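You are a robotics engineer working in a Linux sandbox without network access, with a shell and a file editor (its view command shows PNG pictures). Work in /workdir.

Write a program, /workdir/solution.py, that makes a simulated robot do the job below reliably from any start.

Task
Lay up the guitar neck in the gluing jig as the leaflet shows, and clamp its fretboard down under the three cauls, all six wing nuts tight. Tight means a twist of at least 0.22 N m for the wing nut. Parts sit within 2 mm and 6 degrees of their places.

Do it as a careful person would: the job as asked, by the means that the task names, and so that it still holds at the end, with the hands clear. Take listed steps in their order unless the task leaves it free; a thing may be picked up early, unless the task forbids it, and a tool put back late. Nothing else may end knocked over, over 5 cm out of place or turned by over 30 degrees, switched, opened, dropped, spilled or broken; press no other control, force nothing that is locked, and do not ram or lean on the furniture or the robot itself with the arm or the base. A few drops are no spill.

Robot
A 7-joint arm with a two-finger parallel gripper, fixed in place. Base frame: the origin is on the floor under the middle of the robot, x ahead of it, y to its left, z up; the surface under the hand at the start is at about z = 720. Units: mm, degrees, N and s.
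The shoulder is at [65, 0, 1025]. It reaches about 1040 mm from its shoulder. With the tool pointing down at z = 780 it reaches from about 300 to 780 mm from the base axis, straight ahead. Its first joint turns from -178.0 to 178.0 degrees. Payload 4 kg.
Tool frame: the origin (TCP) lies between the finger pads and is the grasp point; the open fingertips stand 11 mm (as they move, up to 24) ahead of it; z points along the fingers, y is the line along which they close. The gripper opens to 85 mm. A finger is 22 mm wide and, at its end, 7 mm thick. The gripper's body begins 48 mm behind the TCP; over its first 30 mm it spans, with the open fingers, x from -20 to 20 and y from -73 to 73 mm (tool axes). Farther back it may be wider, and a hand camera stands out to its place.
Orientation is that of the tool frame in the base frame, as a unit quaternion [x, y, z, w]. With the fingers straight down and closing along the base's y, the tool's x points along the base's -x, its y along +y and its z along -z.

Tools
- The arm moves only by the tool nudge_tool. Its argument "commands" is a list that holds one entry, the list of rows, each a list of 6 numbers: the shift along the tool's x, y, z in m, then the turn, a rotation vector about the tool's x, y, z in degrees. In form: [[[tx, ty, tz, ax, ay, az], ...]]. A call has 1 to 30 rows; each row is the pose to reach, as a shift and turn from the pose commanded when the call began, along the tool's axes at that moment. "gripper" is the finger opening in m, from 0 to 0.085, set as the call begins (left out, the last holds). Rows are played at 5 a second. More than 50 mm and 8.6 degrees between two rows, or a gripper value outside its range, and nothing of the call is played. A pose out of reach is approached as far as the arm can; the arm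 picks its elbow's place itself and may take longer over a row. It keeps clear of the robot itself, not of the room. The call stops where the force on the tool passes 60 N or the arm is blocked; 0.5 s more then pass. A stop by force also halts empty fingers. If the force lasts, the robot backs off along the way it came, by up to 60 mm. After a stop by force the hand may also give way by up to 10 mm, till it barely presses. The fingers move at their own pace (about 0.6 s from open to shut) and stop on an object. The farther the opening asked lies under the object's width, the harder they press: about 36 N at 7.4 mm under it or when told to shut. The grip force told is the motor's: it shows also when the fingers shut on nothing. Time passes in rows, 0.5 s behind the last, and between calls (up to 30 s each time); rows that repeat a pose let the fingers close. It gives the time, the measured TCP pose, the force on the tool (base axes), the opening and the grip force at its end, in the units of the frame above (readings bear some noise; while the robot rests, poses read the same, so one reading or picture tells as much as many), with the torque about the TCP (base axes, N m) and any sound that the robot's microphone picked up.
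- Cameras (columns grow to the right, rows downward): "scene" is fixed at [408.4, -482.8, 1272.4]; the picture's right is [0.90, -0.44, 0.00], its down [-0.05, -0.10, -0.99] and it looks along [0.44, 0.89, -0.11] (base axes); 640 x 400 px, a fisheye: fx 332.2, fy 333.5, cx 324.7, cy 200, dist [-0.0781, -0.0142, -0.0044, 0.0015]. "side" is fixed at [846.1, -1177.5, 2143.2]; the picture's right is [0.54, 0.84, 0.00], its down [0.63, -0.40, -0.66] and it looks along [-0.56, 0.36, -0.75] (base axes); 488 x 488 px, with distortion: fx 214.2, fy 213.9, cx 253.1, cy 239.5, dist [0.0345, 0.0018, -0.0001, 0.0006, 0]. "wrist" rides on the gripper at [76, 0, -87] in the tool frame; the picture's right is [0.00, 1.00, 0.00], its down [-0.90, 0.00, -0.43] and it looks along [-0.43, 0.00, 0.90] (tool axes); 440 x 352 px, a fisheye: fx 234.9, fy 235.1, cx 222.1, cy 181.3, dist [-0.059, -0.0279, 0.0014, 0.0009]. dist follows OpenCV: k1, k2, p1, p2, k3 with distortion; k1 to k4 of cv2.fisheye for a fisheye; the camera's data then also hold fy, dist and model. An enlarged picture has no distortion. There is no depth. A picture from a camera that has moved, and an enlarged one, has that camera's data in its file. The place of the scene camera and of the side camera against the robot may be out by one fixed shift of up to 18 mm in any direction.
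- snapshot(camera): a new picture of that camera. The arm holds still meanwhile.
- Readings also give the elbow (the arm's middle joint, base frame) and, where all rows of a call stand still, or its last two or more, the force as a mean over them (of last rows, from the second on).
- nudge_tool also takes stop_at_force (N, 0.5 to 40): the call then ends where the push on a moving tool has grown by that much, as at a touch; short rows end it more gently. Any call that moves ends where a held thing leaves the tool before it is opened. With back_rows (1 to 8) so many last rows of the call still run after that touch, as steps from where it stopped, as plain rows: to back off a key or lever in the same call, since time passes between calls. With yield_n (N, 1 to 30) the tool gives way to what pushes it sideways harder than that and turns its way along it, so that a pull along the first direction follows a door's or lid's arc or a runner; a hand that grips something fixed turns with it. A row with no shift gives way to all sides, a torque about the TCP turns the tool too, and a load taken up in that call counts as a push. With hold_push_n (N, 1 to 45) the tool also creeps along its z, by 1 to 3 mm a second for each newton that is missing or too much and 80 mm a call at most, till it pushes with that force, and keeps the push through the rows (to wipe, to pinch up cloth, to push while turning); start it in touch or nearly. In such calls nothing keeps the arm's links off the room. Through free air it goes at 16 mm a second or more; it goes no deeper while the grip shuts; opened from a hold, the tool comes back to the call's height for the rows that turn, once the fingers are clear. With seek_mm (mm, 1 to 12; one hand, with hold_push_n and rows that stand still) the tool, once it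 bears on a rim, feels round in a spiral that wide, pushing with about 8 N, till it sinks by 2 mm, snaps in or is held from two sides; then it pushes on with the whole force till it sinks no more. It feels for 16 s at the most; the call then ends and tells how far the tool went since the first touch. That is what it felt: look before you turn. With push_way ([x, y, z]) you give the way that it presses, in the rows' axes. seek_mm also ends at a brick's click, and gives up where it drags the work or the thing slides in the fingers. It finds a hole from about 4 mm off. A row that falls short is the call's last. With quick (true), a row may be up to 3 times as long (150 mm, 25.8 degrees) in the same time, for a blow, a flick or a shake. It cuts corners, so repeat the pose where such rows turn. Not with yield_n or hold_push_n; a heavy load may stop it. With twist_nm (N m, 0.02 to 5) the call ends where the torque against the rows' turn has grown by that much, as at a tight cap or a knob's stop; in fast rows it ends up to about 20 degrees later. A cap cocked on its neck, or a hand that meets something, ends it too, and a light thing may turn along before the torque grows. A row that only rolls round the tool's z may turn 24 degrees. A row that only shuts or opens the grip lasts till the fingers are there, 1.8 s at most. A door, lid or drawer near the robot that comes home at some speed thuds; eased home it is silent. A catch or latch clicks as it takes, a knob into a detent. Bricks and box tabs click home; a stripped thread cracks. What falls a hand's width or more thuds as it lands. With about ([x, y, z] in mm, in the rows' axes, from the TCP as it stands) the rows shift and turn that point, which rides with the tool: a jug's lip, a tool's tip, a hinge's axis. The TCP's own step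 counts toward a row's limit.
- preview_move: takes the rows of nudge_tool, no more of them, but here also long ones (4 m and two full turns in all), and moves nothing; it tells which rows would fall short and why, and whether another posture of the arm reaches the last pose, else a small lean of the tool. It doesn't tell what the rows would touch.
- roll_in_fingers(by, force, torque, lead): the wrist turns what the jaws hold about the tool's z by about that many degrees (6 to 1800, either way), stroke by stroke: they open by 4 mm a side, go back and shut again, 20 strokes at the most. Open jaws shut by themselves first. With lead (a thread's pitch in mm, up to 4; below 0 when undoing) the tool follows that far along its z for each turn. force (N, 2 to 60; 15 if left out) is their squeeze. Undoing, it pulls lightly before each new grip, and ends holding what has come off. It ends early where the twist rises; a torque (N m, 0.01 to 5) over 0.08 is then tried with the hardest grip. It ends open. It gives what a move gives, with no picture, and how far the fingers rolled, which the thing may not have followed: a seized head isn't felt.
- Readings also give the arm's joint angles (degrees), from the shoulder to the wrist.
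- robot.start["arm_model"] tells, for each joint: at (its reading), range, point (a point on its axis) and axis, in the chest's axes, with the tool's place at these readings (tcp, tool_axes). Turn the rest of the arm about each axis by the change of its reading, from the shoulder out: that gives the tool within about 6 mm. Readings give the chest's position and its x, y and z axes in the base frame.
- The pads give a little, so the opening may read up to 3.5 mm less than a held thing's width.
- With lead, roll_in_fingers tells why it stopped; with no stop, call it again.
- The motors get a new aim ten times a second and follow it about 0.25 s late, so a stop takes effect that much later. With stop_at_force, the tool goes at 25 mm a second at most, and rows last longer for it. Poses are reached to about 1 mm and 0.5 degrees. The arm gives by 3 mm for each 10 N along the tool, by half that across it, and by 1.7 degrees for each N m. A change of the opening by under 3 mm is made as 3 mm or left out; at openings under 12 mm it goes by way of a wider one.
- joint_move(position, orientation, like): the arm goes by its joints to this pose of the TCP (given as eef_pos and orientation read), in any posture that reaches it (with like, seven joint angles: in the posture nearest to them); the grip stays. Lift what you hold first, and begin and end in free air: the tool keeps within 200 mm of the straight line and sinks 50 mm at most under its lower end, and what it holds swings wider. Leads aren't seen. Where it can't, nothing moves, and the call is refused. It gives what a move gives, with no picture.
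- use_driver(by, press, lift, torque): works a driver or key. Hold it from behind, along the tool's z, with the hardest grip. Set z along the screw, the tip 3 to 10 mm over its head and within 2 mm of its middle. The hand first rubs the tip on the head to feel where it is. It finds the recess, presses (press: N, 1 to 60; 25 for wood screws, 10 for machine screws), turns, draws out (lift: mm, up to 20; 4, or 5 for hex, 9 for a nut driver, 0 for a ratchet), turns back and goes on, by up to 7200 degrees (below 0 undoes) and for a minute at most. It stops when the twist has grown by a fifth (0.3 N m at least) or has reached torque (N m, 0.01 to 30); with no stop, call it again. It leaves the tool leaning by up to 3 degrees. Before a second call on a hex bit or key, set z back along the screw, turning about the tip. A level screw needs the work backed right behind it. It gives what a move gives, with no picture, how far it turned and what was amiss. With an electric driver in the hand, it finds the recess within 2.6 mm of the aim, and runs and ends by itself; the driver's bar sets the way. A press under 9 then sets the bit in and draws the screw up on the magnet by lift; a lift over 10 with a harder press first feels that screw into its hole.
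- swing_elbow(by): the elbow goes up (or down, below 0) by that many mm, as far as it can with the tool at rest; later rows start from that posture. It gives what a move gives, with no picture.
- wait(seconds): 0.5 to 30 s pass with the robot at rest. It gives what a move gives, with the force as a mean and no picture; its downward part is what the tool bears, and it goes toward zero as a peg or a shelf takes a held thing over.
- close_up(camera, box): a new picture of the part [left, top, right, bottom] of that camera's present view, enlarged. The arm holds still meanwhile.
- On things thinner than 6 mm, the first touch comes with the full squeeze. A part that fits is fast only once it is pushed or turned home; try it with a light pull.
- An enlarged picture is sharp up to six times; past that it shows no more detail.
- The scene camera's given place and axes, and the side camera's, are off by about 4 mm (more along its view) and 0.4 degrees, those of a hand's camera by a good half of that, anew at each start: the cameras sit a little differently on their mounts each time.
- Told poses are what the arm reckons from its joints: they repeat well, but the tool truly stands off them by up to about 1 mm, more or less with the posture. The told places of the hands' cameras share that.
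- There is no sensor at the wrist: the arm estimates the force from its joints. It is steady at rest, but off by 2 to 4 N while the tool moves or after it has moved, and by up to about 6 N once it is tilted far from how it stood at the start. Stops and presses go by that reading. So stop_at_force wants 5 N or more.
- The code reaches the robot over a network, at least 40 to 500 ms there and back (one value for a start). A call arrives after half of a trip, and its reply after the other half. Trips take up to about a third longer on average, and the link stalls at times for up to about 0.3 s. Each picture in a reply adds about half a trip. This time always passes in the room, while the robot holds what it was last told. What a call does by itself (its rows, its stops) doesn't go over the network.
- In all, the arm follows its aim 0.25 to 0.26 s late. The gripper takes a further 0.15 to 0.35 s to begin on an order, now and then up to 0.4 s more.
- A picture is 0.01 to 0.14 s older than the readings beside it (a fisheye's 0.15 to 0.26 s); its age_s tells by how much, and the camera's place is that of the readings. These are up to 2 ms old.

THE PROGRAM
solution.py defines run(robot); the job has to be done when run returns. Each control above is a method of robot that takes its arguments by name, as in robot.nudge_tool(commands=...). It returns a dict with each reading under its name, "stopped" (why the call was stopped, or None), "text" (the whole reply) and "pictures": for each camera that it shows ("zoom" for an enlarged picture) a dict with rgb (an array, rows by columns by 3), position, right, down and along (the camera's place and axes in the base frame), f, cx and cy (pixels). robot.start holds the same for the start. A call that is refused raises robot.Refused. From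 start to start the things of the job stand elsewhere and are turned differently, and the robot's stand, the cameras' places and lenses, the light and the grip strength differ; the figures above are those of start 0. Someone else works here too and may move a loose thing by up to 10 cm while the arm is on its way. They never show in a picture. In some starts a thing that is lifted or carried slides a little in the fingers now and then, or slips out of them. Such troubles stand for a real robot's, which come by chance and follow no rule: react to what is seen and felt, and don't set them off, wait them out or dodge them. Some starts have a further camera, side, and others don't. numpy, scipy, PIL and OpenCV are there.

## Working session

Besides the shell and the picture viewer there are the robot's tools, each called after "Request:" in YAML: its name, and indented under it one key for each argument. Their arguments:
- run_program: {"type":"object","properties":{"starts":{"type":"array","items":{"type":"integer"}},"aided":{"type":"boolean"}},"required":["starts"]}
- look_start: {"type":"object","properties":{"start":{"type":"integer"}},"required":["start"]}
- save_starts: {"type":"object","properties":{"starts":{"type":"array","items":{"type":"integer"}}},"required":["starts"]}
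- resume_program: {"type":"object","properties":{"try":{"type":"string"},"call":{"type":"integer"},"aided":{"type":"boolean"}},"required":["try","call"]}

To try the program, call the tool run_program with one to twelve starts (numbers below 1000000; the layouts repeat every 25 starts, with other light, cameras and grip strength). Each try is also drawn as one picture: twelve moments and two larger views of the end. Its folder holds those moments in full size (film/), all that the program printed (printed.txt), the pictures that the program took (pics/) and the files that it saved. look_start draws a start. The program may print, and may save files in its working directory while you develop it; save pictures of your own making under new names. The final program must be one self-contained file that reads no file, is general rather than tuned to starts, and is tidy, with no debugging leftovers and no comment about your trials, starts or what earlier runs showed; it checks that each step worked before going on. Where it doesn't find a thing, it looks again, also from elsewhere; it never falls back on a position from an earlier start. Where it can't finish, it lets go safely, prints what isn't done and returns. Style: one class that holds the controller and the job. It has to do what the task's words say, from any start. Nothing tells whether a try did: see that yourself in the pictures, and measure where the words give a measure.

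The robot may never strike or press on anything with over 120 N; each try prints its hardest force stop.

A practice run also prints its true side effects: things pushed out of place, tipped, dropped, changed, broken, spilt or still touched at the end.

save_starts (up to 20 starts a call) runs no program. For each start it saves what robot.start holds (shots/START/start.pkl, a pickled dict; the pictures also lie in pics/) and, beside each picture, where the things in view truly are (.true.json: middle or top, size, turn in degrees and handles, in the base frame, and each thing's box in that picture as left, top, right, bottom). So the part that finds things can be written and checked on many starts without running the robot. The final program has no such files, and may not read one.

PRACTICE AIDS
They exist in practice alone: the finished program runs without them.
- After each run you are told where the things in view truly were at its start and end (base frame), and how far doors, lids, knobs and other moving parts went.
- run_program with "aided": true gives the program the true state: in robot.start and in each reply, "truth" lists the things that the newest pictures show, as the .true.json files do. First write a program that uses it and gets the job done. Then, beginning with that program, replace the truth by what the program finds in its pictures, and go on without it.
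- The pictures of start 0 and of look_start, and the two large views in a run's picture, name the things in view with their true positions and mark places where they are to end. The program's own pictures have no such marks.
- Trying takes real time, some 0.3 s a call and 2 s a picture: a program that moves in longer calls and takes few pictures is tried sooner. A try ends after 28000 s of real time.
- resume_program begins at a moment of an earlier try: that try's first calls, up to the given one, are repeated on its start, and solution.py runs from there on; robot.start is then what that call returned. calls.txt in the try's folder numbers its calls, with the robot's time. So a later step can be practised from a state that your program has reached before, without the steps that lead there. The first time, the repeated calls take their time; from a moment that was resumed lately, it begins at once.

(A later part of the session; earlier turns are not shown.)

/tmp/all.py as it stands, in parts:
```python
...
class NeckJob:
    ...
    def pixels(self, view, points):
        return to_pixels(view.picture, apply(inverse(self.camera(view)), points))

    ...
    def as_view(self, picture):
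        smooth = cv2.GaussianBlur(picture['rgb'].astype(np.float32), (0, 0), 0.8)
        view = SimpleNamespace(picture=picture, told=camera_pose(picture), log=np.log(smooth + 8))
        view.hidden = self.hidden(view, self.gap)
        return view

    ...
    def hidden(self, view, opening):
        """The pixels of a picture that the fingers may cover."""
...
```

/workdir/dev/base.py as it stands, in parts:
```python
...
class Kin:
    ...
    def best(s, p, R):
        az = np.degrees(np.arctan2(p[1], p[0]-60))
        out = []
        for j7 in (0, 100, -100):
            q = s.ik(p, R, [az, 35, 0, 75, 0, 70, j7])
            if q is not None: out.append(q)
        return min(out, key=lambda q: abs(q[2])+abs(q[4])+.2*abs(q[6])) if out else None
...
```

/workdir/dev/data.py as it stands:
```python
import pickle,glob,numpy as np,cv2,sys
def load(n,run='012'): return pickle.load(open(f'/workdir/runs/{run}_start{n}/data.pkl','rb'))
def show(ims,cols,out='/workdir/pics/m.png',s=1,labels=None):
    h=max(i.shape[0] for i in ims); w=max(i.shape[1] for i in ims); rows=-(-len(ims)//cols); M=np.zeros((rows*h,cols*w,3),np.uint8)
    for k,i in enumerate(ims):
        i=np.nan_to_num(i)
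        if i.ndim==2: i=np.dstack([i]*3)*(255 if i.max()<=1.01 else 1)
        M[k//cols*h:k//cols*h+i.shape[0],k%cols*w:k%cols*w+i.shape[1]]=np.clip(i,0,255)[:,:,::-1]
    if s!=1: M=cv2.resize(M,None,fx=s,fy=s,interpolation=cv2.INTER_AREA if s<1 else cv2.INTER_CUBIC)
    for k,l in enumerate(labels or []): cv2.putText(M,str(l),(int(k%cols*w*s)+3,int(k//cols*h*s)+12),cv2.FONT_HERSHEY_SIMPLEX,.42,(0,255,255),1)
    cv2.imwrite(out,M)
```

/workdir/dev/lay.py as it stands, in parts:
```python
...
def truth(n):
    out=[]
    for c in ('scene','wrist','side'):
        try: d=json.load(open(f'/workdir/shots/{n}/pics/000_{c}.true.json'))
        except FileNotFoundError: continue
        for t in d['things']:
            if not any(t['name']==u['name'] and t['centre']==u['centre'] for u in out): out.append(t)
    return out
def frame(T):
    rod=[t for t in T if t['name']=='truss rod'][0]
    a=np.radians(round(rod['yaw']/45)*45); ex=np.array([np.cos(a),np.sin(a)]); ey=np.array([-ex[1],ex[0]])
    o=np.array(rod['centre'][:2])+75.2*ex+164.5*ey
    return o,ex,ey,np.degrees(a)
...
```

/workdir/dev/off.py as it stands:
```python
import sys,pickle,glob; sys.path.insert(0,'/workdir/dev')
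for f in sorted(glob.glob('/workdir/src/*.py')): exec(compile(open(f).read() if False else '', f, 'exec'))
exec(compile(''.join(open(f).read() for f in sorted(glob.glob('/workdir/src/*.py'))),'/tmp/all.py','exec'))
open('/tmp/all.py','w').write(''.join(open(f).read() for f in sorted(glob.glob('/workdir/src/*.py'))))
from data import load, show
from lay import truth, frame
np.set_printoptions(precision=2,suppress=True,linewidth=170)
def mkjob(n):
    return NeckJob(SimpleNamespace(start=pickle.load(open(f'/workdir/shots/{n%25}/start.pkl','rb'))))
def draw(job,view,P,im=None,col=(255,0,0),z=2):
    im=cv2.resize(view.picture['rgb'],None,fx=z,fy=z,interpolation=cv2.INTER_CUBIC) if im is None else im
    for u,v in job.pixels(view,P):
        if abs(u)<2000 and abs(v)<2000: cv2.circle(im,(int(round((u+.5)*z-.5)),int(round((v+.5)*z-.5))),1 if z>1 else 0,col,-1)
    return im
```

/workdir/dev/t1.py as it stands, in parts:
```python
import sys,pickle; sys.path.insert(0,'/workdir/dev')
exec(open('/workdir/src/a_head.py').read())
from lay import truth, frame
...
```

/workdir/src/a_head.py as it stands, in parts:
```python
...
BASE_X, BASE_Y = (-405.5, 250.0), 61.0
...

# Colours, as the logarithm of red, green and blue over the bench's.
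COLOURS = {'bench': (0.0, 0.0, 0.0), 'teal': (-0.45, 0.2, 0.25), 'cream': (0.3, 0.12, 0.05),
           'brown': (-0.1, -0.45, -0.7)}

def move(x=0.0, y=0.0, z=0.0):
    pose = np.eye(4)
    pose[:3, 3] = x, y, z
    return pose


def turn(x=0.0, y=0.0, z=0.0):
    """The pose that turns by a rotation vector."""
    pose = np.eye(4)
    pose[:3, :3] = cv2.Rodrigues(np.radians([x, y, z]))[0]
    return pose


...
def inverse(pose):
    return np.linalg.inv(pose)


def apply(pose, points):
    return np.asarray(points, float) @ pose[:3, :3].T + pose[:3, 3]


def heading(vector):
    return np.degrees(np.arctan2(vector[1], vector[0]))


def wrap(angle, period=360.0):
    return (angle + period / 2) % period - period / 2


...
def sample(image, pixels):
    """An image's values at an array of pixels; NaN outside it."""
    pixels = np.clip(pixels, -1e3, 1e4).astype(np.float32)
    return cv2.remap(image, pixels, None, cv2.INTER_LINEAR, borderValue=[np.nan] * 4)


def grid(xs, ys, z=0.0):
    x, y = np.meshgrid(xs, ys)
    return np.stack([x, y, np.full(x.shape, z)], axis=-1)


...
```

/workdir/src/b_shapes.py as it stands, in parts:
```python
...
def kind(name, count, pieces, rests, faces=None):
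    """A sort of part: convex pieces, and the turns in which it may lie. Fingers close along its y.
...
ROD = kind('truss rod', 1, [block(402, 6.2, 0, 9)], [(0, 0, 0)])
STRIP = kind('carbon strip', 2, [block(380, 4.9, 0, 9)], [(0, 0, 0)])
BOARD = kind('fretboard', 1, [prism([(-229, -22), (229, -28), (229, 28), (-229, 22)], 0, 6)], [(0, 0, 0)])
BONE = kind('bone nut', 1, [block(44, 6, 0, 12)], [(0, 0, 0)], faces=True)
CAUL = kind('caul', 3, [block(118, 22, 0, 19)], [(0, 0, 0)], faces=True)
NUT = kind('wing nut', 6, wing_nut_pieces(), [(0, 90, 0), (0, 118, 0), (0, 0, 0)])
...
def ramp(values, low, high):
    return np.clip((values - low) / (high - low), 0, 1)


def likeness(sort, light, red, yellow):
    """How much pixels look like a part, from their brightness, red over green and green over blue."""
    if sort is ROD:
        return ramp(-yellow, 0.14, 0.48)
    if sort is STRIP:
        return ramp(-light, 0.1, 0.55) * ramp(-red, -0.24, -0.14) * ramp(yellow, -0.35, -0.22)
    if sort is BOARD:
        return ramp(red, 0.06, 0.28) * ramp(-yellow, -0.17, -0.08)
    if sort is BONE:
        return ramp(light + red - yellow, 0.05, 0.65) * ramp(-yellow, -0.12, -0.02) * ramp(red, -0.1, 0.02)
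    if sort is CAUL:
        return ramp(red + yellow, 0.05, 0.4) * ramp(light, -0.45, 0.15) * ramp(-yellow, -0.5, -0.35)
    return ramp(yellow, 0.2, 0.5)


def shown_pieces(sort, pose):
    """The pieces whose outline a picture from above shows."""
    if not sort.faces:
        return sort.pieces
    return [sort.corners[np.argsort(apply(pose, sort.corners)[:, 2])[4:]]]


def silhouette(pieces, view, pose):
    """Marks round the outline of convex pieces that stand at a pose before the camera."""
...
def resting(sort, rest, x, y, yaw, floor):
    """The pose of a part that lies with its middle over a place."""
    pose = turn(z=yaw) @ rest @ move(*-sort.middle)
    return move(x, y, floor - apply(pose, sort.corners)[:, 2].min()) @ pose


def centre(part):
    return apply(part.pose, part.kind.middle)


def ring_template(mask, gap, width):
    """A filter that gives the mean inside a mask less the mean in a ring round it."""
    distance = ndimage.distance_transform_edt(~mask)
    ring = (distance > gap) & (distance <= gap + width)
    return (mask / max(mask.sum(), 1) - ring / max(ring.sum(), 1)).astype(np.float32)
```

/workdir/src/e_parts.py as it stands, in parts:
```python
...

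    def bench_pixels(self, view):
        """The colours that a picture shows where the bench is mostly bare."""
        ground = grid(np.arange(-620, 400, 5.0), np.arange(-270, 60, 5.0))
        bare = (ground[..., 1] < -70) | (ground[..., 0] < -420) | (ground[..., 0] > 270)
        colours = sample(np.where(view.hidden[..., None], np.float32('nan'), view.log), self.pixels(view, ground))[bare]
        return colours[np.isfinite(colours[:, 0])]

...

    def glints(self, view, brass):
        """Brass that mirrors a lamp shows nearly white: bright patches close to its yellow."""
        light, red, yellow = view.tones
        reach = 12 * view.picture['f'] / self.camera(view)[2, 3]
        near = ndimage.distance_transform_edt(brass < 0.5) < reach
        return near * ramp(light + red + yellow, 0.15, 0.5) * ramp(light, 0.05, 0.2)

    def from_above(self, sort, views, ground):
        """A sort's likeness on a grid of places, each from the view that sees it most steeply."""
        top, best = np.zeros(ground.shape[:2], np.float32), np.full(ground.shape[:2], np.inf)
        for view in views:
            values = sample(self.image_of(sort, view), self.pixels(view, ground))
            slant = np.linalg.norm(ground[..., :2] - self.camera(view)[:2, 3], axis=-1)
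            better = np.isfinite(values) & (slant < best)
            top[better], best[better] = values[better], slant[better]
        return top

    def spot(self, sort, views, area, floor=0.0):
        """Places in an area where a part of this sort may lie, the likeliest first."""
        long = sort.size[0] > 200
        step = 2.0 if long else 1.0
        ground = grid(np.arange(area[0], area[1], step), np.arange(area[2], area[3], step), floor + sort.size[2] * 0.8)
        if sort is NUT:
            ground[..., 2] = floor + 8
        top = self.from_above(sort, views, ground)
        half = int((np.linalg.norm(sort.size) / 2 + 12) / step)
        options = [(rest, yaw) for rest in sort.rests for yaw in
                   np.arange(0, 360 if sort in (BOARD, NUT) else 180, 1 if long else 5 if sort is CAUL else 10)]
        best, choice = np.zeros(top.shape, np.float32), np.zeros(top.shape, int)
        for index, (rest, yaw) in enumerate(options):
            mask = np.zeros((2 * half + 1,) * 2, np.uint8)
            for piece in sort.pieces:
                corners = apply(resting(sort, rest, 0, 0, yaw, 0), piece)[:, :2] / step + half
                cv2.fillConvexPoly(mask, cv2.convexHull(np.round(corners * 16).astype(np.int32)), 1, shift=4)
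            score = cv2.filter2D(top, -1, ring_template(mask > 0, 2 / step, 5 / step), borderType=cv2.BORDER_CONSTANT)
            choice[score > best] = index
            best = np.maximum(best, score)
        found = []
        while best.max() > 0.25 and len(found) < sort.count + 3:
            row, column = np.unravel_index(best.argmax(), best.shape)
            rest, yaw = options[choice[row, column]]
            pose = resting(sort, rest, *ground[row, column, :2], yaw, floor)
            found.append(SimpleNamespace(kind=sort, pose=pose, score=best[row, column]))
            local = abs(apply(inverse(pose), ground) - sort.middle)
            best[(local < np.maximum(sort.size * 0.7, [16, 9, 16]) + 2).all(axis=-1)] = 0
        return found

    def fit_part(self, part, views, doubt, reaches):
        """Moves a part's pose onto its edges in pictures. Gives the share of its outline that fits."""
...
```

View /workdir/pics/m.png

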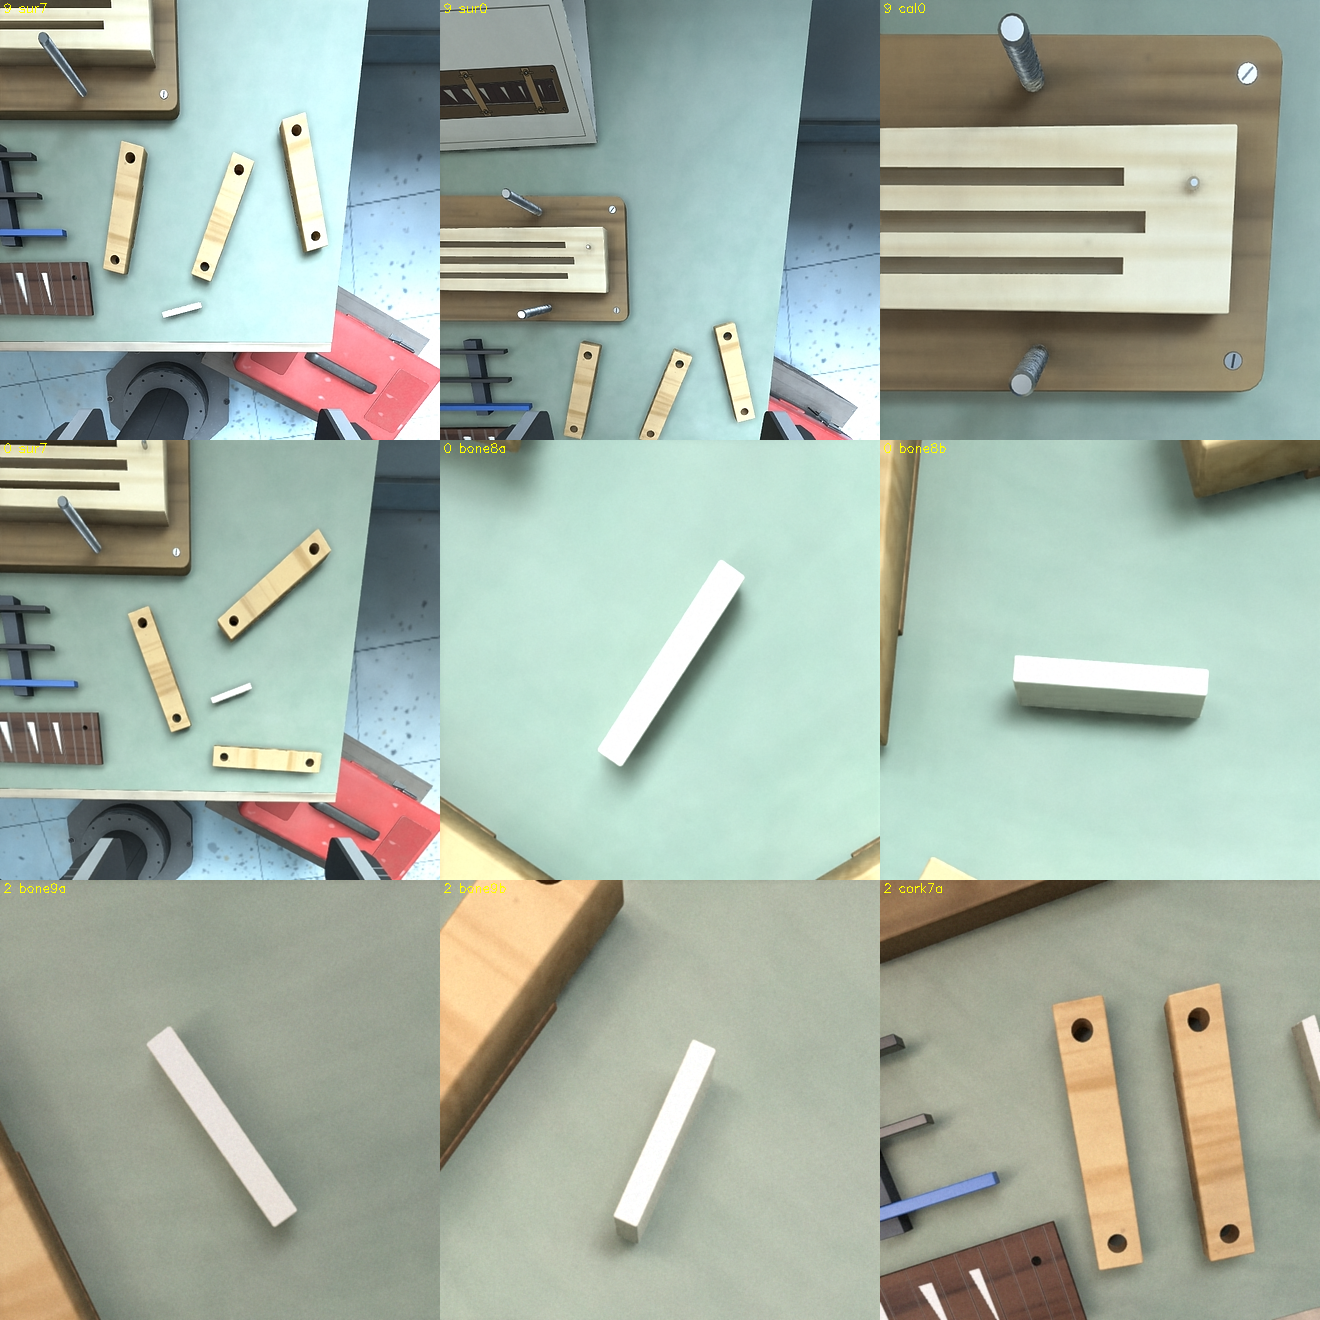

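```bash
cd /workdir && python3 - <<'E'
s=open('src/e_parts.py').read()
a=s.index("    def bench_pixels"); b=s.index("    def glints")
s=s[:a]+'''    def bare_bench(self, view):
        """The pixels of an enlarged picture that look at the bench's top, away from the jig and the leaflet."""
        picture, camera = view.picture, self.camera(view)
        height, width = view.hidden.shape
        rays = grid((np.arange(width) - picture['cx']) / picture['f'], (np.arange(height) - picture['cy']) / picture['f'], 1)
        rays = rays @ camera[:3, :3].T
        return on_bench(camera[:3, 3] - rays * camera[2, 3] / np.minimum(rays[..., 2:], -0.01), -8) & ~view.hidden

    def tones(self, view):
        """Brightness, red over green and green over blue, each against the bench close by."""
        colour = view.log - self.bench_colour
        bare, field = self.bare_bench(view), np.zeros(3, np.float32)
        for allowed, darkest in ((0.16, -0.6), (0.07, -0.25), (0.05, -0.15)):
            rest = colour - field
            bench = bare & (np.linalg.norm(np.diff(rest), axis=-1) < allowed) & (rest.mean(axis=-1) > darkest)
            if bench.mean() < 0.03:
                break
            field = np.median(colour[bench], axis=0)
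            if allowed < 0.1:
                weight = bench[..., None].astype(np.float32)
                total = cv2.blur(cv2.blur(np.dstack([colour * weight, weight]), (71, 71)), (71, 71))
                field = (total[..., :3] + 0.01 * field) / (total[..., 3:] + 0.01)
        red, green, blue = np.moveaxis(colour - field, -1, 0)
        return (red + green + blue) / 3, red - green, green - blue

    def image_of(self, sort, view):
        """How much each pixel looks like a sort of part; NaN under the fingers."""
        if not hasattr(view, 'tones'):
            view.tones, view.images = self.tones(view), {}
        if sort.name not in view.images:
            image = likeness(sort, *view.tones)
            if sort is NUT:
                image = np.maximum(image, self.glints(view, image))
            view.images[sort.name] = np.where(view.hidden, np.nan, image).astype(np.float32)
        return view.images[sort.name]

'''+s[b:]
s=s.replace("""        found = []
        while best.max()""","""        best *= on_bench(ground, 20)
        found = []
        for part in self.parts:
            best[covers(part, ground, 7 if sort is STRIP else 2)] = 0
        while best.max()""")
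s=s.replace("""            local = abs(apply(inverse(pose), ground) - sort.middle)
            best[(local < np.maximum(sort.size * 0.7, [16, 9, 16]) + 2).all(axis=-1)] = 0
""","""            best[covers(found[-1], ground, 8)] = 0
""")
open('src/e_parts.py','w').write(s)
s=open('src/b_shapes.py').read()
s=s.replace("""        return ramp(light + red - yellow, 0.05, 0.65) * ramp(-yellow, -0.12, -0.02) * ramp(red, -0.1, 0.02)""","""        return ramp(light + red, 0.03, 0.5) * ramp(-yellow, -0.14, -0.04) * ramp(red, -0.1, 0.02)""")
s=s.replace("""        return ramp(red + yellow, 0.05, 0.4) * ramp(light, -0.45, 0.15) * ramp(-yellow, -0.5, -0.35)""","""        return ramp(light + red, -0.1, 0.35) * ramp(red, 0.02, 0.16) * ramp(-yellow, -0.5, -0.35)""")
s+='''def covers(part, points, margin):
    """Which points lie within a part's outline from above, widened by a margin."""
    axes = move(*centre(part)) @ turn(z=heading(part.pose[:3, 1]) - 90)
    extent = abs(apply(inverse(axes) @ part.pose, part.kind.corners)[:, :2]).max(axis=0)
    return (abs(apply(inverse(axes), points)[..., :2]) < extent + margin).all(axis=-1)


def on_bench(points, margin):
    """Which points lie over the bench, widened by a margin, but not over the jig or the leaflet."""
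    x, y = points[..., 0], points[..., 1]
    jig = (x > BASE_X[0]) & (x < BASE_X[1]) & (abs(y) < BASE_Y)
    leaflet = (y > LEAFLET[2]) & (x > LEAFLET[0]) & (x < LEAFLET[1])
    return (x > BENCH[0] - margin) & (x < BENCH[1] + margin) & (y > BENCH[2] - margin) & (y < BENCH[3]) & ~jig & ~leaflet


'''
open('src/b_shapes.py','w').write(s)
s=open('src/a_head.py').read()
s=s.replace("# Colours, as","BENCH = (-700.0, 415.0, -290.0, 300.0)\nLEAFLET = (-250.0, 250.0, 85.0)\n\n# Colours, as")
s=s.replace("'teal': (-0.45, 0.2, 0.25), 'cream': (0.3, 0.12, 0.05),\n           'brown': (-0.1, -0.45, -0.7)}","'teal': (-0.3, 0.17, 0.24), 'cream': (0.35, 0.2, 0.13),\n           'brown': (-0.11, -0.37, -0.56)}")
open('src/a_head.py','w').write(s)
E
cat >> dev/off.py <<'E'
NAME={'truss rod':ROD,'carbon strip':STRIP,'slotted fretboard':BOARD,'bone nut':BONE,'cork-faced caul':CAUL,'wing nut':NUT}
def bench_col(j,V): j.bench_colour=np.median(np.vstack([v.log[j.bare_bench(v)][::7] for v in V]),axis=0)
E
cat > dev/t7.py <<'E'
exec(open('/workdir/dev/off.py').read())
import time
cal=pickle.load(open('/workdir/dev/cal.pkl','rb'))
for n in map(int,sys.argv[1:]):
    d=load(n); j=mkjob(n); j.frame,j.mount_error=cal[n]; V=[j.as_view(d[f'sur{k}']['picture']) for k in range(8)]; bench_col(j,V); T=truth(n); ims=[]; print('start',n,end=' ')
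    for t in T:
        if t['name']=='leaflet': print('leaflet',apply(inverse(j.frame),t['centre']),wrap(t['yaw']-heading(j.frame[:3,0])).round(),end='')
    print()
    for K in (BOARD,ROD,STRIP,CAUL,NUT,BONE):
        t=time.time(); F=j.spot(K,V,(-660,460,-340,150),floor=8 if K.size[0]>200 else 0); tt=[apply(inverse(j.frame),x['centre']) for x in T if NAME.get(x['name']) is K]
        out=[]
        for f in F[:K.count+1]:
            e=min(np.linalg.norm((centre(f)-q)[:2]) for q in tt); out.append(f'{f.score:.2f}'+('' if e<3 else f':{e:.0f}' if e<12 else f':X({centre(f)[0]:.0f},{centre(f)[1]:.0f})'))
        print('  ',K.name[:5],' '.join(out),end=' |'); j.parts+=F[:K.count]
        ims.append(j.from_above(K,V,grid(np.arange(-740,460,1.5),np.arange(150,-340,-1.5),10 if K is not ROD else 0)))
    print(); 
    G=grid(np.arange(-740,460,1.5),np.arange(150,-340,-1.5),0); rgb=np.zeros(G.shape); best=np.full(G.shape[:2],1e9)
    for v in V:
        c=sample(v.picture['rgb'].astype(np.float32),j.pixels(v,G)); s=np.linalg.norm(G[...,:2]-j.camera(v)[:2,3],axis=-1); b=np.isfinite(c[...,0])&(s<best); rgb[b]=c[b]; best[b]=s[b]
    rgb[~on_bench(G,0)]*=.6; ims[1]=rgb
    show(ims,2)
E
python3 dev/t7.py 0 1 2 3 4 5 6 7 8 10 11 9
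```

```text
start 0 
   fretb 0.84 0.39:X(162,-222) |   truss 0.53:8 0.30:X(-276,-166) |   carbo 0.74 0.72:4 0.46:X(114,-292) |   caul 0.85 0.83 0.76 0.48:X(351,-309) |   wing  0.93 0.90 0.85 0.80 0.75 0.74 |   bone  0.62 0.52:X(-113,-283) |
start 1 
   fretb 0.81 0.39:X(178,-220) |   truss 0.58:9 0.33:X(144,-162) |   carbo 0.73 0.73:4 0.36:X(-274,-134) |   caul 0.88 0.87 0.84 0.41:X(383,-309) |   wing  0.90 0.83 0.76 0.69 0.67 0.62 |   bone  0.73 0.53:X(-163,-283) |
start 2 
   fretb 0.81 0.39:X(176,-220) |   truss 0.51:8 0.29:X(144,-162) |   carbo 0.70:6 0.60 0.41:X(138,-292) |   caul 0.83 0.83 0.81 0.48:X(355,-309) |   wing  0.58 0.48 0.48:4 0.37 0.32:3 0.28:8 |   bone  0.59 0.50:X(129,-283) |
start 3 
   fretb 0.82 0.39:X(176,-220) |   truss 0.58:10 0.33:X(144,-162) |   carbo 0.73 0.71:3 0.36:X(-274,-132) |   caul 0.86 0.86 0.83 0.39:X(394,-309) |   wing  0.87 0.85 0.84 0.80 0.78 0.69 |   bone  0.75 0.49:X(117,-284) |
start 4 
   fretb 0.83 0.39:X(162,-222) |   truss 0.57:12 0.32:X(146,-164) |   carbo 0.79 0.67:4 0.42:X(120,-292) |   caul 0.85 0.83 0.83 0.42:X(391,-309) |   wing  0.86 0.85 0.85 0.85 0.67 0.66 |   bone  0.69 0.52:X(-35,-285) |
start 5 
   fretb 0.83 0.39:X(176,-220) |   truss 0.55:9 0.32:X(144,-162) |   carbo 0.76:4 0.72 0.44:X(424,-42) |   caul 0.84 0.83 0.83 0.44:X(202,-274) |   wing  0.87 0.84 0.83 0.79 0.65 0.63 |   bone  0.73 0.52:X(-118,-283) |
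start 6 leaflet [-38.56 211.81 131.82] -5.0
   fretb 0.83 0.39:X(176,-220) |   truss 0.57:9 0.33:X(144,-162) |   carbo 0.72 0.68 0.40:X(422,-42) |   caul 0.88 0.88 0.83 0.46:X(316,-288) |   wing  0.88 0.85:X(-491,-254) 0.84 0.83 0.73 0.72 0.28:X(407,-2) |   bone  0.80 0.56:X(123,-283) |
start 7 
   fretb 0.85 0.40:X(176,-220) |   truss 0.60:7 0.34:X(142,-162) |   carbo 0.80:3 0.68:4 0.44:X(-176,-286) |   caul 0.86 0.85 0.83 0.41:X(390,-309) |   wing  0.90 0.89 0.88 0.87 0.84 0.81 0.28:X(-561,-173) |   bone  0.80 0.56:X(111,-284) |
start 8 
   fretb 0.81 0.39:X(176,-220) |   truss 0.55:10 0.32:X(144,-162) |   carbo 0.73 0.68 0.36:X(154,-292) |   caul 0.85 0.84 0.83 0.43:X(343,-308) |   wing  0.81 0.80 0.76 0.67 0.63 0.57 |   bone  0.72 0.54:X(123,-283) |
start 10 
   fretb 0.82 0.38:X(176,-220) |   truss 0.60:6 0.34:X(142,-162) |   carbo 0.74 0.65:5 0.37:X(-274,-134) |   caul 0.88 0.84 0.83 0.41:X(337,-309) |   wing  0.83 0.80 0.80 0.79 0.72 0.67 |   bone  0.69 0.51:X(-154,-283) |
start 11 
   fretb 0.83 0.39:X(176,-220) |   truss 0.56:8 0.31:X(144,-166) |   carbo 0.87:4 0.77 0.46:X(-148,-274) |   caul 0.85 0.83 0.83 0.43:X(349,-309) |   wing  0.90 0.90 0.88 0.86 0.86 0.66 |   bone  0.58 0.53:X(-133,-283) |
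start 9 
   fretb 0.84 0.39:X(176,-220) |   truss 0.59:7 0.32:X(142,-162) |   carbo 0.70 0.67:5 0.39:X(122,-292) |   caul 0.85 0.69 0.68 0.41:X(391,-309) |   wing  0.92 0.89 0.89 0.86 0.81 0.78 |   bone  0.53:X(109,-283) 0.53:X(-120,-283) |
```

View /workdir/pics/m.png

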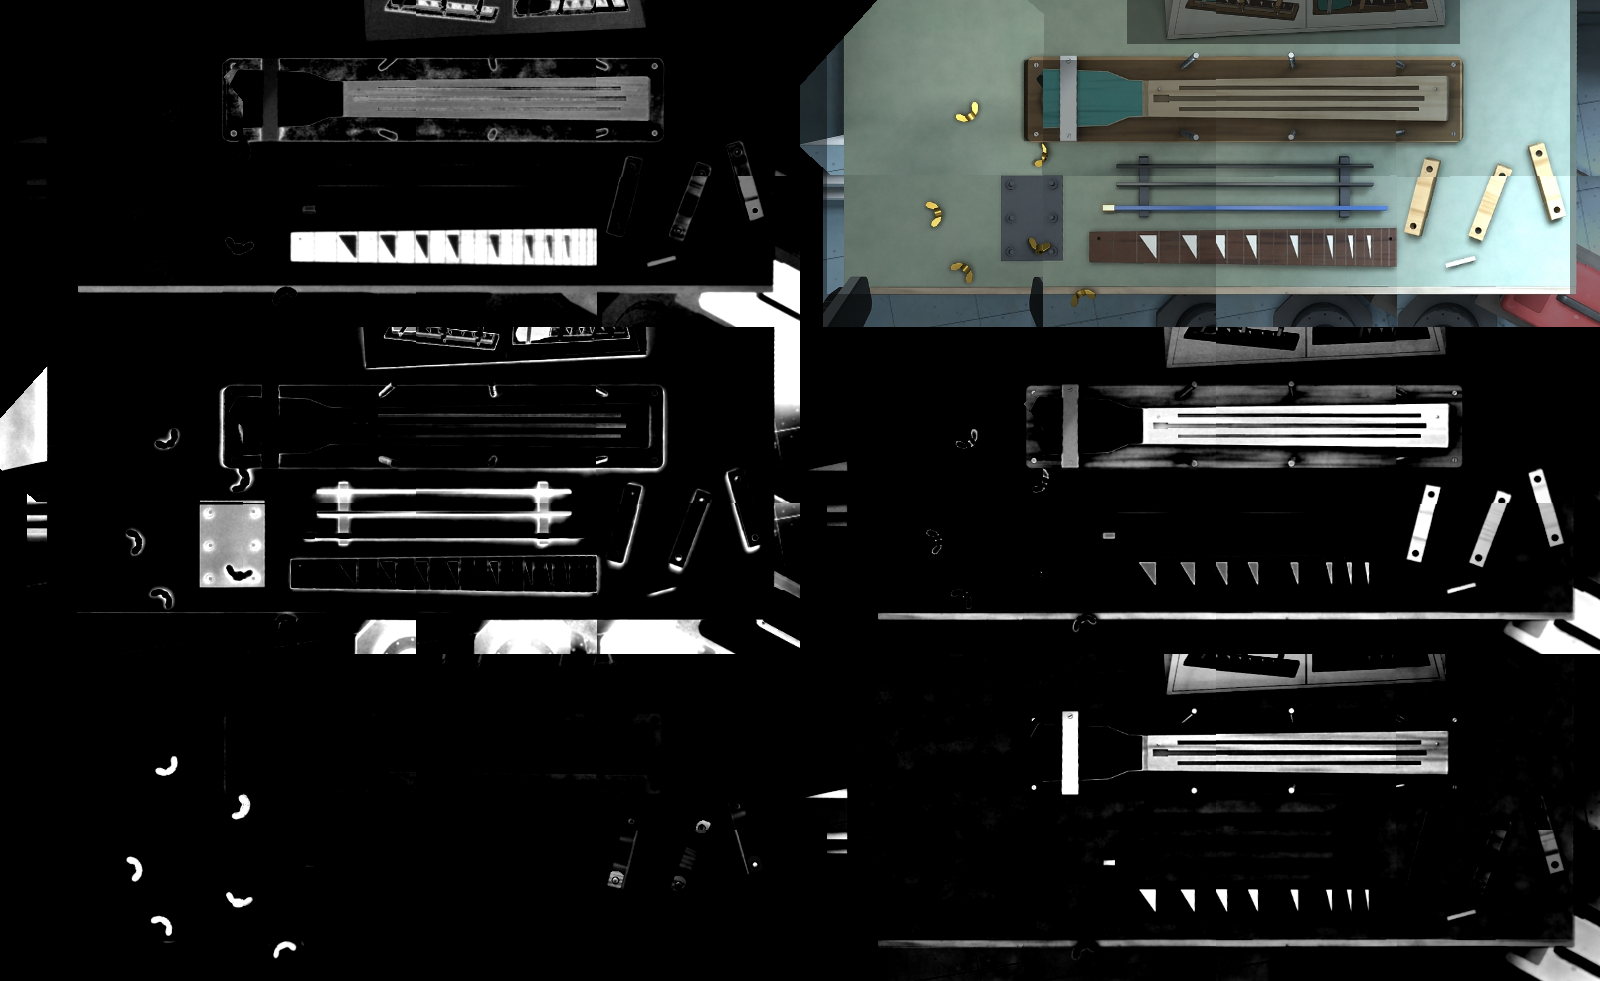

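```bash
cd /workdir && cat > dev/t8.py <<'E'
exec(open('/workdir/dev/off.py').read())
cal=pickle.load(open('/workdir/dev/cal.pkl','rb')); ims=[];L=[]
for n in (2,8,6,1):
    d=load(n); j=mkjob(n); j.frame,j.mount_error=cal[n]; V=[j.as_view(d[f'sur{k}']['picture']) for k in range(8)]; bench_col(j,V)
    for k in ('wing1a','wing3b','wing4a','wing6a'):
        v=j.as_view(d[k]['picture']); im=j.image_of(NUT,v); ims+= [v.picture['rgb'],np.dstack([im*255,ramp(v.tones[2],0,1)*255,im*255])]; L+=[f'{n} {k}','']
show(ims,8,s=.48,labels=L)
E
python3 dev/t8.py
```

```text
(no output)
```

View /workdir/pics/m.png

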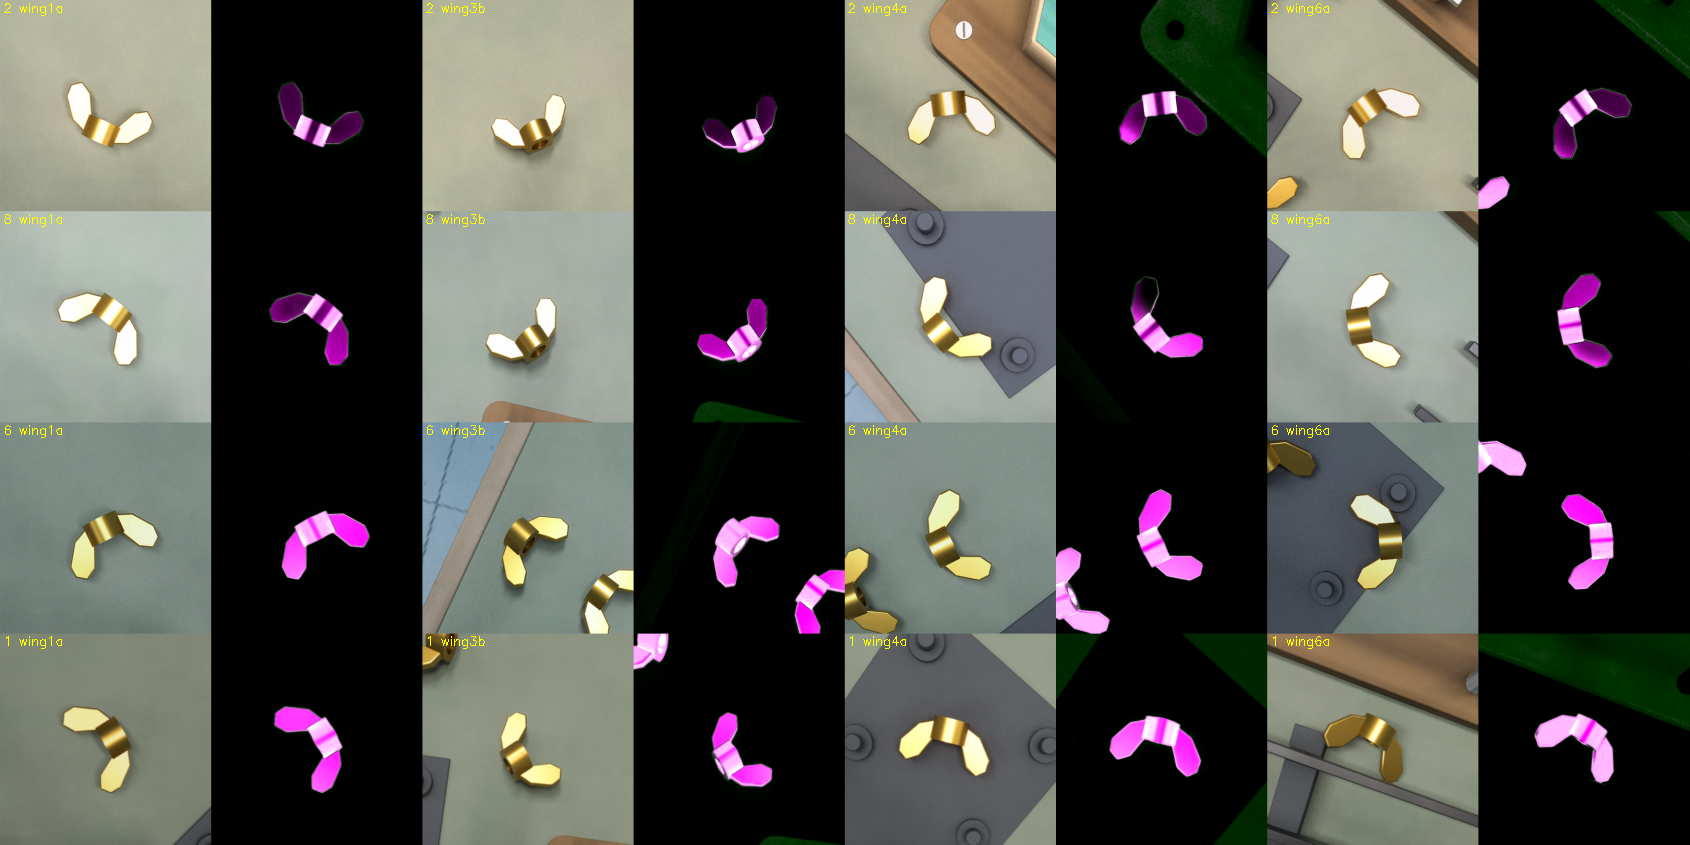

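```bash
cd /workdir && python3 - <<'E'
s=open('src/e_parts.py').read()
a=s.index("    def glints"); b=s.index("    def from_above")
s=s[:a]+'''    def with_glints(self, view, brass):
        """Brass that mirrors a lamp shows nearly white: adds the bright patches close to its yellow."""
        light, red, _ = view.tones
        scale = view.picture['f'] / self.camera(view)[2, 3]
        near = ndimage.distance_transform_edt(brass < 0.6) < 17 * scale
        glint = near * ramp(light + red, 0.08, 0.2) * ramp(np.exp(view.log[..., 0]), 210, 245)
        return cv2.morphologyEx(np.maximum(brass, glint), cv2.MORPH_CLOSE, np.ones((3, 3)))

'''+s[b:]
s=s.replace("image = np.maximum(image, self.glints(view, image))","image = self.with_glints(view, image)")
s=s.replace("""            score = cv2.filter2D(top, -1, ring_template(mask > 0, 2 / step, 5 / step), borderType=cv2.BORDER_CONSTANT)
""","""            template = ring_template(mask > 0, 2 / step, 5 / step, yaw if sort.faces else None)
            score = cv2.filter2D(top, -1, template, borderType=cv2.BORDER_CONSTANT)
""")
s=s.replace("best[covers(found[-1], ground, 8)] = 0","best[covers(found[-1], ground, [sort.size[0] / 2.2 if long else 8, 8])] = 0")
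s+='''    def overlap(self, part, views):
        """How well a part's outline parts its likeness from the surroundings, 1 at best."""
        scores = []
        for view in views:
            image, mask = self.image_of(part.kind, view), np.zeros(view.hidden.shape, np.uint8)
            for piece in shown_pieces(part.kind, part.pose):
                corners = np.clip(self.pixels(view, apply(part.pose, piece)), -1e4, 1e4) * 16
                cv2.fillConvexPoly(mask, cv2.convexHull(np.round(corners).astype(np.int32)), 1, shift=4)
            distance = ndimage.distance_transform_edt(mask == 0) * self.camera(view)[2, 3] / view.picture['f']
            inside, ring = image[mask > 0], image[(distance > 0) & (distance < 3)]
            if np.isfinite(inside).sum() > 50:
                scores.append(np.nanmean(inside) - np.nanmean(ring))
        return np.mean(scores) if scores else 0.0

    def settle(self, guess, views):
        """Fits a part to close pictures from each way in which it may lie, and gives the best."""
        sort, fits = guess.kind, []
        x, y, _ = centre(guess)
        floor = apply(guess.pose, sort.corners)[:, 2].min()
        for rest in sort.rests:
            for flip in (0, 180) if sort is NUT and rest[2, 2] < 0.9 else (0,):
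                part = SimpleNamespace(kind=sort, pose=resting(sort, rest, x, y, heading(guess.pose[:3, 1]) - 90 + flip, floor))
                if sort is NUT:
                    self.fit_part(part, views, [4, 4, 2, 5, 3, 10], [3, 2, 1.5])
                    part.share = self.fit_part(part, views, [4, 4, 3, 10, 8, 10], [1.5, 1, 0.7, 0.6])
                else:
                    self.fit_part(part, views, [8, 3, 3, 0.01, 0.01, 3], [8, 4, 2] if sort.size[0] > 200 else [3, 2])
                    part.share = self.fit_part(part, views, [2, 2, 2, 0.3, 1, 1], [1.5, 1, 0.7, 0.6])
                part.score = self.overlap(part, views)
                fits.append(part)
        return max(fits, key=lambda part: part.score + part.share)

'''
open('src/e_parts.py','w').write(s)
s=open('src/b_shapes.py').read()
a=s.index("def ring_template"); b=s.index("def covers")
s=s[:a]+'''def ring_template(mask, gap, width, yaw=None):
    """A filter that gives the mean inside a mask less the mean in a ring round it.

    With the yaw of an oblong mask, the ring's two short ends count as much as its long sides.
    """
    distance = ndimage.distance_transform_edt(~mask)
    zones = [(distance > gap) & (distance <= gap + width)]
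    if yaw is not None:
        span = np.arange(len(mask)) - len(mask) // 2
        across = abs(apply(turn(z=-yaw), grid(span, span))[..., 1])
        ends = across <= across[mask].max()
        zones = [zones[0] & ends, zones[0] & ~ends]
    return (mask / mask.sum() - np.mean([zone / zone.sum() for zone in zones], axis=0)).astype(np.float32)


'''+s[b:]
s=s.replace("ramp(light + red, 0.03, 0.5) * ramp(-yellow, -0.14, -0.04) * ramp(red, -0.1, 0.02)","ramp(light + red, 0.03, 0.42) * ramp(-yellow, -0.14, -0.04) * ramp(red, -0.1, 0.02)")
open('src/b_shapes.py','w').write(s)
E
python3 dev/t7.py 2 4 9 11; cat > dev/t9.py <<'E'
exec(open('/workdir/dev/off.py').read())
import time
cal=pickle.load(open('/workdir/dev/cal.pkl','rb')); ims=[];L=[]; K={'wing':NUT,'bone':BONE,'cork':CAUL}; TN={v:k for k,v in NAME.items()}
for n in (0,1,2,5,6,7,8,10,11):
    d=load(n); j=mkjob(n); j.frame,j.mount_error=cal[n]; V=[j.as_view(d[f'sur{k}']['picture']) for k in range(8)]; bench_col(j,V)
    for k in [k for k in d if k[:4] in sys.argv[1:] and k[-1]=='a']:
        t0=time.time(); W=[j.as_view(d[x]['picture']) for x in (k,k[:-1]+'b') if x in d]; S=K[k[:4]]
        C=j.camera(W[0]); p=W[0].picture; r=C[:3,:3]@[(220-p['cx'])/p['f'],(220-p['cy'])/p['f'],1]; c=C[:3,3]-r*(C[2,3]-8)/r[2]
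        F=j.spot(S,W[:1],(c[0]-90,c[0]+90,c[1]-90,c[1]+90)); g=min(F,key=lambda f:np.linalg.norm(centre(f)-c)); f=j.settle(g,W)
        t=min([t for t in d[k]['truth'] if t['name']==TN[S]],key=lambda t:np.linalg.norm(apply(inverse(j.frame),t['centre'])-centre(f)))
        e=centre(f)-apply(inverse(j.frame),t['centre']); tilt=np.degrees(np.arccos(f.pose[2,2])); low=apply(f.pose,S.corners)[:,2].min()
        ye=wrap(heading(f.pose[:3,1])+heading(j.frame[:3,0])-t['yaw'],180)
        print(n,k,f'det {g.score:.2f} sc {f.score:.2f} sh {f.share:.2f} e',e.round(1),f'tilt {tilt:.0f}/{t["tilt"]} roll {np.degrees(np.arcsin(f.pose[2,1])):.0f} yaw {ye:.1f} low {low:.1f}')
        if f.share<.9 or abs(tilt-t['tilt'])>5 or np.abs(e).max()>1.8:
            for v in W:
                P=silhouette(shown_pieces(S,f.pose),v,inverse(j.camera(v))@f.pose); ims.append(draw(j,v,apply(f.pose,P[:,0]),z=2)[220:660,220:660] if S is not CAUL else draw(j,v,apply(f.pose,P[:,0]),z=1)); L.append(f'{n} {k}')
if ims: show(ims[:16],4,labels=L,s=.8)
E
python3 dev/t9.py wing
```

```text
start 2 
   fretb 0.81 0.30:X(234,-268) |   truss 0.51:8 |   carbo 0.70:6 0.60 0.41:X(138,-292) |   caul 0.83 0.83 0.81 0.52:X(358,-309) |   wing  0.72 0.72 0.70 0.66:4 0.65 0.65 0.29:X(364,113) |   bone  0.70 0.52:X(375,-309) |
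start 4 
   fretb 0.83 0.31:X(234,-272) |   truss 0.57:12 |   carbo 0.79 0.67:4 0.42:X(120,-292) |   caul 0.85 0.84 0.83 0.48:X(391,-309) |   wing  0.86 0.86 0.86 0.85 0.74 0.71 0.27:X(391,-145) |   bone  0.63 0.53:X(426,-270) |
start 9 
   fretb 0.84 0.32:X(230,-300) |   truss 0.59:7 |   carbo 0.70 0.67:5 0.39:X(122,-292) |   caul 0.85 0.69 0.68 0.49:X(413,-299) |   wing  0.92 0.88 0.87 0.86 0.81 0.78 0.35:X(402,-163) |   bone  0.54 0.47:X(434,-293) |
start 11 
   fretb 0.83 0.31:X(234,-270) |   truss 0.56:8 |   carbo 0.87:4 0.77 0.40:X(120,-292) |   caul 0.85 0.83 0.83 0.48:X(388,-305) |   wing  0.89 0.88 0.87 0.86 0.86 0.75 0.31:X(409,-231) |   bone  0.69 0.61:X(-304,131) |
0 wing1a det 0.91 sc 0.93 sh 0.94 e [-1.   0.7  0.5] tilt 88/90 roll 1 yaw -0.3 low -0.6
0 wing2a det 0.90 sc 0.94 sh 0.98 e [-0.9  0.3  0.3] tilt 90/90 roll 1 yaw 0.2 low -0.4
0 wing3a det 0.90 sc 0.92 sh 0.81 e [-1.   1.   0.7] tilt 90/90 roll 2 yaw -0.5 low 0.1
0 wing4a det 0.91 sc 0.95 sh 1.00 e [-0.7 -0.4  0.9] tilt 90/90 roll -2 yaw 0.8 low 0.0
0 wing5a det 0.89 sc 0.93 sh 0.92 e [-0.9 -0.   0.2] tilt 90/90 roll -1 yaw 0.5 low -0.4
0 wing6a det 0.86 sc 0.93 sh 0.98 e [-0.5 -0.2 -0. ] tilt 89/90 roll -18 yaw 0.2 low -0.8
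1 wing1a det 0.85 sc 0.89 sh 0.87 e [0.1 0.5 0.4] tilt 91/90 roll -1 yaw 0.2 low 0.1
1 wing2a det 0.87 sc 0.93 sh 0.96 e [0.6 1.3 1.3] tilt 89/90 roll -1 yaw 0.2 low 0.9
1 wing3a det 0.86 sc 0.91 sh 0.95 e [-0.1  1.1 -0.2] tilt 92/90 roll -0 yaw -0.2 low -0.6
1 wing4a det 0.92 sc 0.91 sh 0.79 e [-0.1  0.6  0.2] tilt 95/90 roll 5 yaw -0.2 low 2.0
1 wing5a det 0.86 sc 0.93 sh 1.00 e [-0.3  1.2  0.1] tilt 91/90 roll -21 yaw 0.4 low -0.4
1 wing6a det 0.85 sc 0.92 sh 0.93 e [ 0.5  0.6 -1.3] tilt 87/86 roll -20 yaw -0.1 low -1.3
2 wing1a det 0.85 sc 0.90 sh 0.99 e [-1.1 -1.9  0.9] tilt 94/90 roll -1 yaw -0.4 low 1.3
2 wing2a det 0.84 sc 0.88 sh 0.88 e [-0.6 -1.   1.7] tilt 95/90 roll 2 yaw 1.0 low 2.1
2 wing3a det 0.85 sc 0.91 sh 0.92 e [-1.3 -0.6  1. ] tilt 93/90 roll 1 yaw 0.4 low 1.2
2 wing4a det 0.86 sc 0.90 sh 0.82 e [-1.3 -1.1  1.9] tilt 90/90 roll 3 yaw -0.5 low 2.1
2 wing5a det 0.72 sc 0.68 sh 0.88 e [-1.8 -1.7 -0.5] tilt 90/90 roll -0 yaw -0.2 low -0.2
2 wing6a det 0.86 sc 0.92 sh 0.95 e [-0.9 -1.3  0.9] tilt 89/90 roll 4 yaw -0.2 low 1.0
5 wing1a det 0.88 sc 0.94 sh 0.95 e [ 0.2  0.9 -0.1] tilt 89/90 roll -4 yaw 0.5 low -0.8
5 wing2a det 0.88 sc 0.93 sh 0.98 e [ 0.7  0.8 -0.1] tilt 91/90 roll -1 yaw 0.6 low -0.6
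5 wing3a det 0.88 sc 0.93 sh 0.97 e [0.7 0.7 1.6] tilt 90/90 roll -3 yaw 0.3 low 1.1
5 wing4a det 0.79 sc 0.87 sh 0.97 e [1.1 0.3 0.7] tilt 89/90 roll -2 yaw 0.0 low 4.3
5 wing5a det 0.88 sc 0.94 sh 0.97 e [0.7 0.8 0.3] tilt 91/90 roll -3 yaw 0.5 low -0.0
5 wing6a det 0.87 sc 0.93 sh 0.99 e [1.1 0.  0.6] tilt 91/90 roll 0 yaw -0.4 low 0.6
6 wing1a det 0.87 sc 0.93 sh 0.98 e [0.3 1.2 1.7] tilt 89/90 roll 2 yaw -0.1 low -0.3
6 wing2a det 0.82 sc 0.91 sh 0.99 e [-0.3  1.1  0.7] tilt 90/90 roll -1 yaw 0.4 low -1.2
6 wing3a det 0.89 sc 0.94 sh 0.98 e [0.2 1.  1.7] tilt 90/90 roll -2 yaw 0.3 low -0.0
6 wing4a det 0.87 sc 0.93 sh 0.95 e [-0.3  0.2  1.2] tilt 90/90 roll -2 yaw 0.9 low -0.5
6 wing5a det 0.86 sc 0.93 sh 0.92 e [-0.9  0.8 -0.1] tilt 121/118 roll -1 yaw 0.0 low -0.1
6 wing6a det 0.76 sc 0.75 sh 0.92 e [-0.3  0.6 -0. ] tilt 95/90 roll 1 yaw 0.1 low 0.4
7 wing1a det 0.89 sc 0.95 sh 0.98 e [ 0.5 -1.3  0.8] tilt 89/90 roll -2 yaw 0.4 low -0.3
7 wing2a det 0.88 sc 0.94 sh 0.94 e [ 0.7 -0.7  2.4] tilt 89/90 roll 4 yaw -1.4 low 1.4
7 wing3a det 0.91 sc 0.95 sh 0.93 e [ 0.3 -1.2  1. ] tilt 90/90 roll 0 yaw 0.0 low 0.1
7 wing4a det 0.90 sc 0.95 sh 1.00 e [-0.3 -1.  -0.3] tilt 90/90 roll 0 yaw 0.3 low -1.2
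7 wing5a det 0.90 sc 0.95 sh 0.94 e [ 0.7 -0.9  0.6] tilt 90/90 roll -0 yaw -0.1 low 0.0
7 wing6a det 0.86 sc 0.94 sh 1.00 e [ 0.7 -0.8  0.9] tilt 90/90 roll -18 yaw -0.3 low 0.3
8 wing1a det 0.86 sc 0.93 sh 0.98 e [ 1.1  0.8 -0.5] tilt 91/90 roll 1 yaw 0.2 low -0.3
8 wing2a det 0.87 sc 0.92 sh 0.96 e [ 0.8  0.2 -0.2] tilt 89/90 roll 4 yaw -1.2 low -0.1
8 wing3a det 0.87 sc 0.92 sh 0.98 e [ 0.9  0.2 -0.2] tilt 93/90 roll 1 yaw -0.1 low 0.2
8 wing4a det 0.78 sc 0.86 sh 0.97 e [ 0.8  0.6 -0.4] tilt 91/90 roll -1 yaw -0.6 low 0.0
8 wing5a det 0.86 sc 0.91 sh 0.94 e [ 0.6  0.8 -0.1] tilt 89/90 roll -1 yaw 0.5 low 0.4
8 wing6a det 0.85 sc 0.92 sh 0.96 e [ 1.4  0.4 -0.3] tilt 89/90 roll -1 yaw 0.3 low 0.1
10 wing1a det 0.85 sc 0.90 sh 0.99 e [-0.3 -0.1 -0.6] tilt 91/90 roll 0 yaw 0.1 low -1.4
10 wing2a det 0.85 sc 0.92 sh 0.97 e [-0.2 -0.4  0.2] tilt 88/90 roll -2 yaw 1.2 low -0.8
10 wing3a det 0.87 sc 0.93 sh 0.98 e [-0.1 -0.2  0.3] tilt 92/90 roll 2 yaw 0.6 low -0.4
10 wing4a det 0.86 sc 0.92 sh 0.97 e [-0.1 -0.3  0.9] tilt 89/90 roll 2 yaw 0.1 low 0.0
10 wing5a det 0.88 sc 0.96 sh 0.99 e [-1.  -0.2 -1.1] tilt 120/118 roll -0 yaw 0.0 low 0.3
10 wing6a det 0.87 sc 0.92 sh 0.97 e [-0.7 -0.4  0.1] tilt 91/90 roll -2 yaw 0.5 low -0.5
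11 wing1a det 0.80 sc 0.89 sh 0.90 e [-0.2 -0.9  1. ] tilt 92/90 roll -1 yaw 0.2 low 0.4
11 wing2a det 0.90 sc 0.95 sh 0.98 e [-0.6 -0.6  1.5] tilt 92/90 roll 0 yaw 0.1 low 1.0
11 wing3a det 0.90 sc 0.96 sh 1.00 e [-0.1 -0.8  1.4] tilt 90/90 roll 1 yaw -0.7 low 0.7
11 wing4a det 0.95 sc 0.96 sh 1.00 e [-0.3 -1.1  0.3] tilt 91/90 roll -1 yaw 0.3 low 1.8
11 wing5a det 0.88 sc 0.94 sh 0.98 e [-0.1 -1.5  0.6] tilt 90/90 roll 18 yaw 0.1 low 0.0
11 wing6a det 0.89 sc 0.94 sh 0.99 e [-0.7 -0.8  0.8] tilt 94/90 roll 0 yaw -0.1 low 0.4
```

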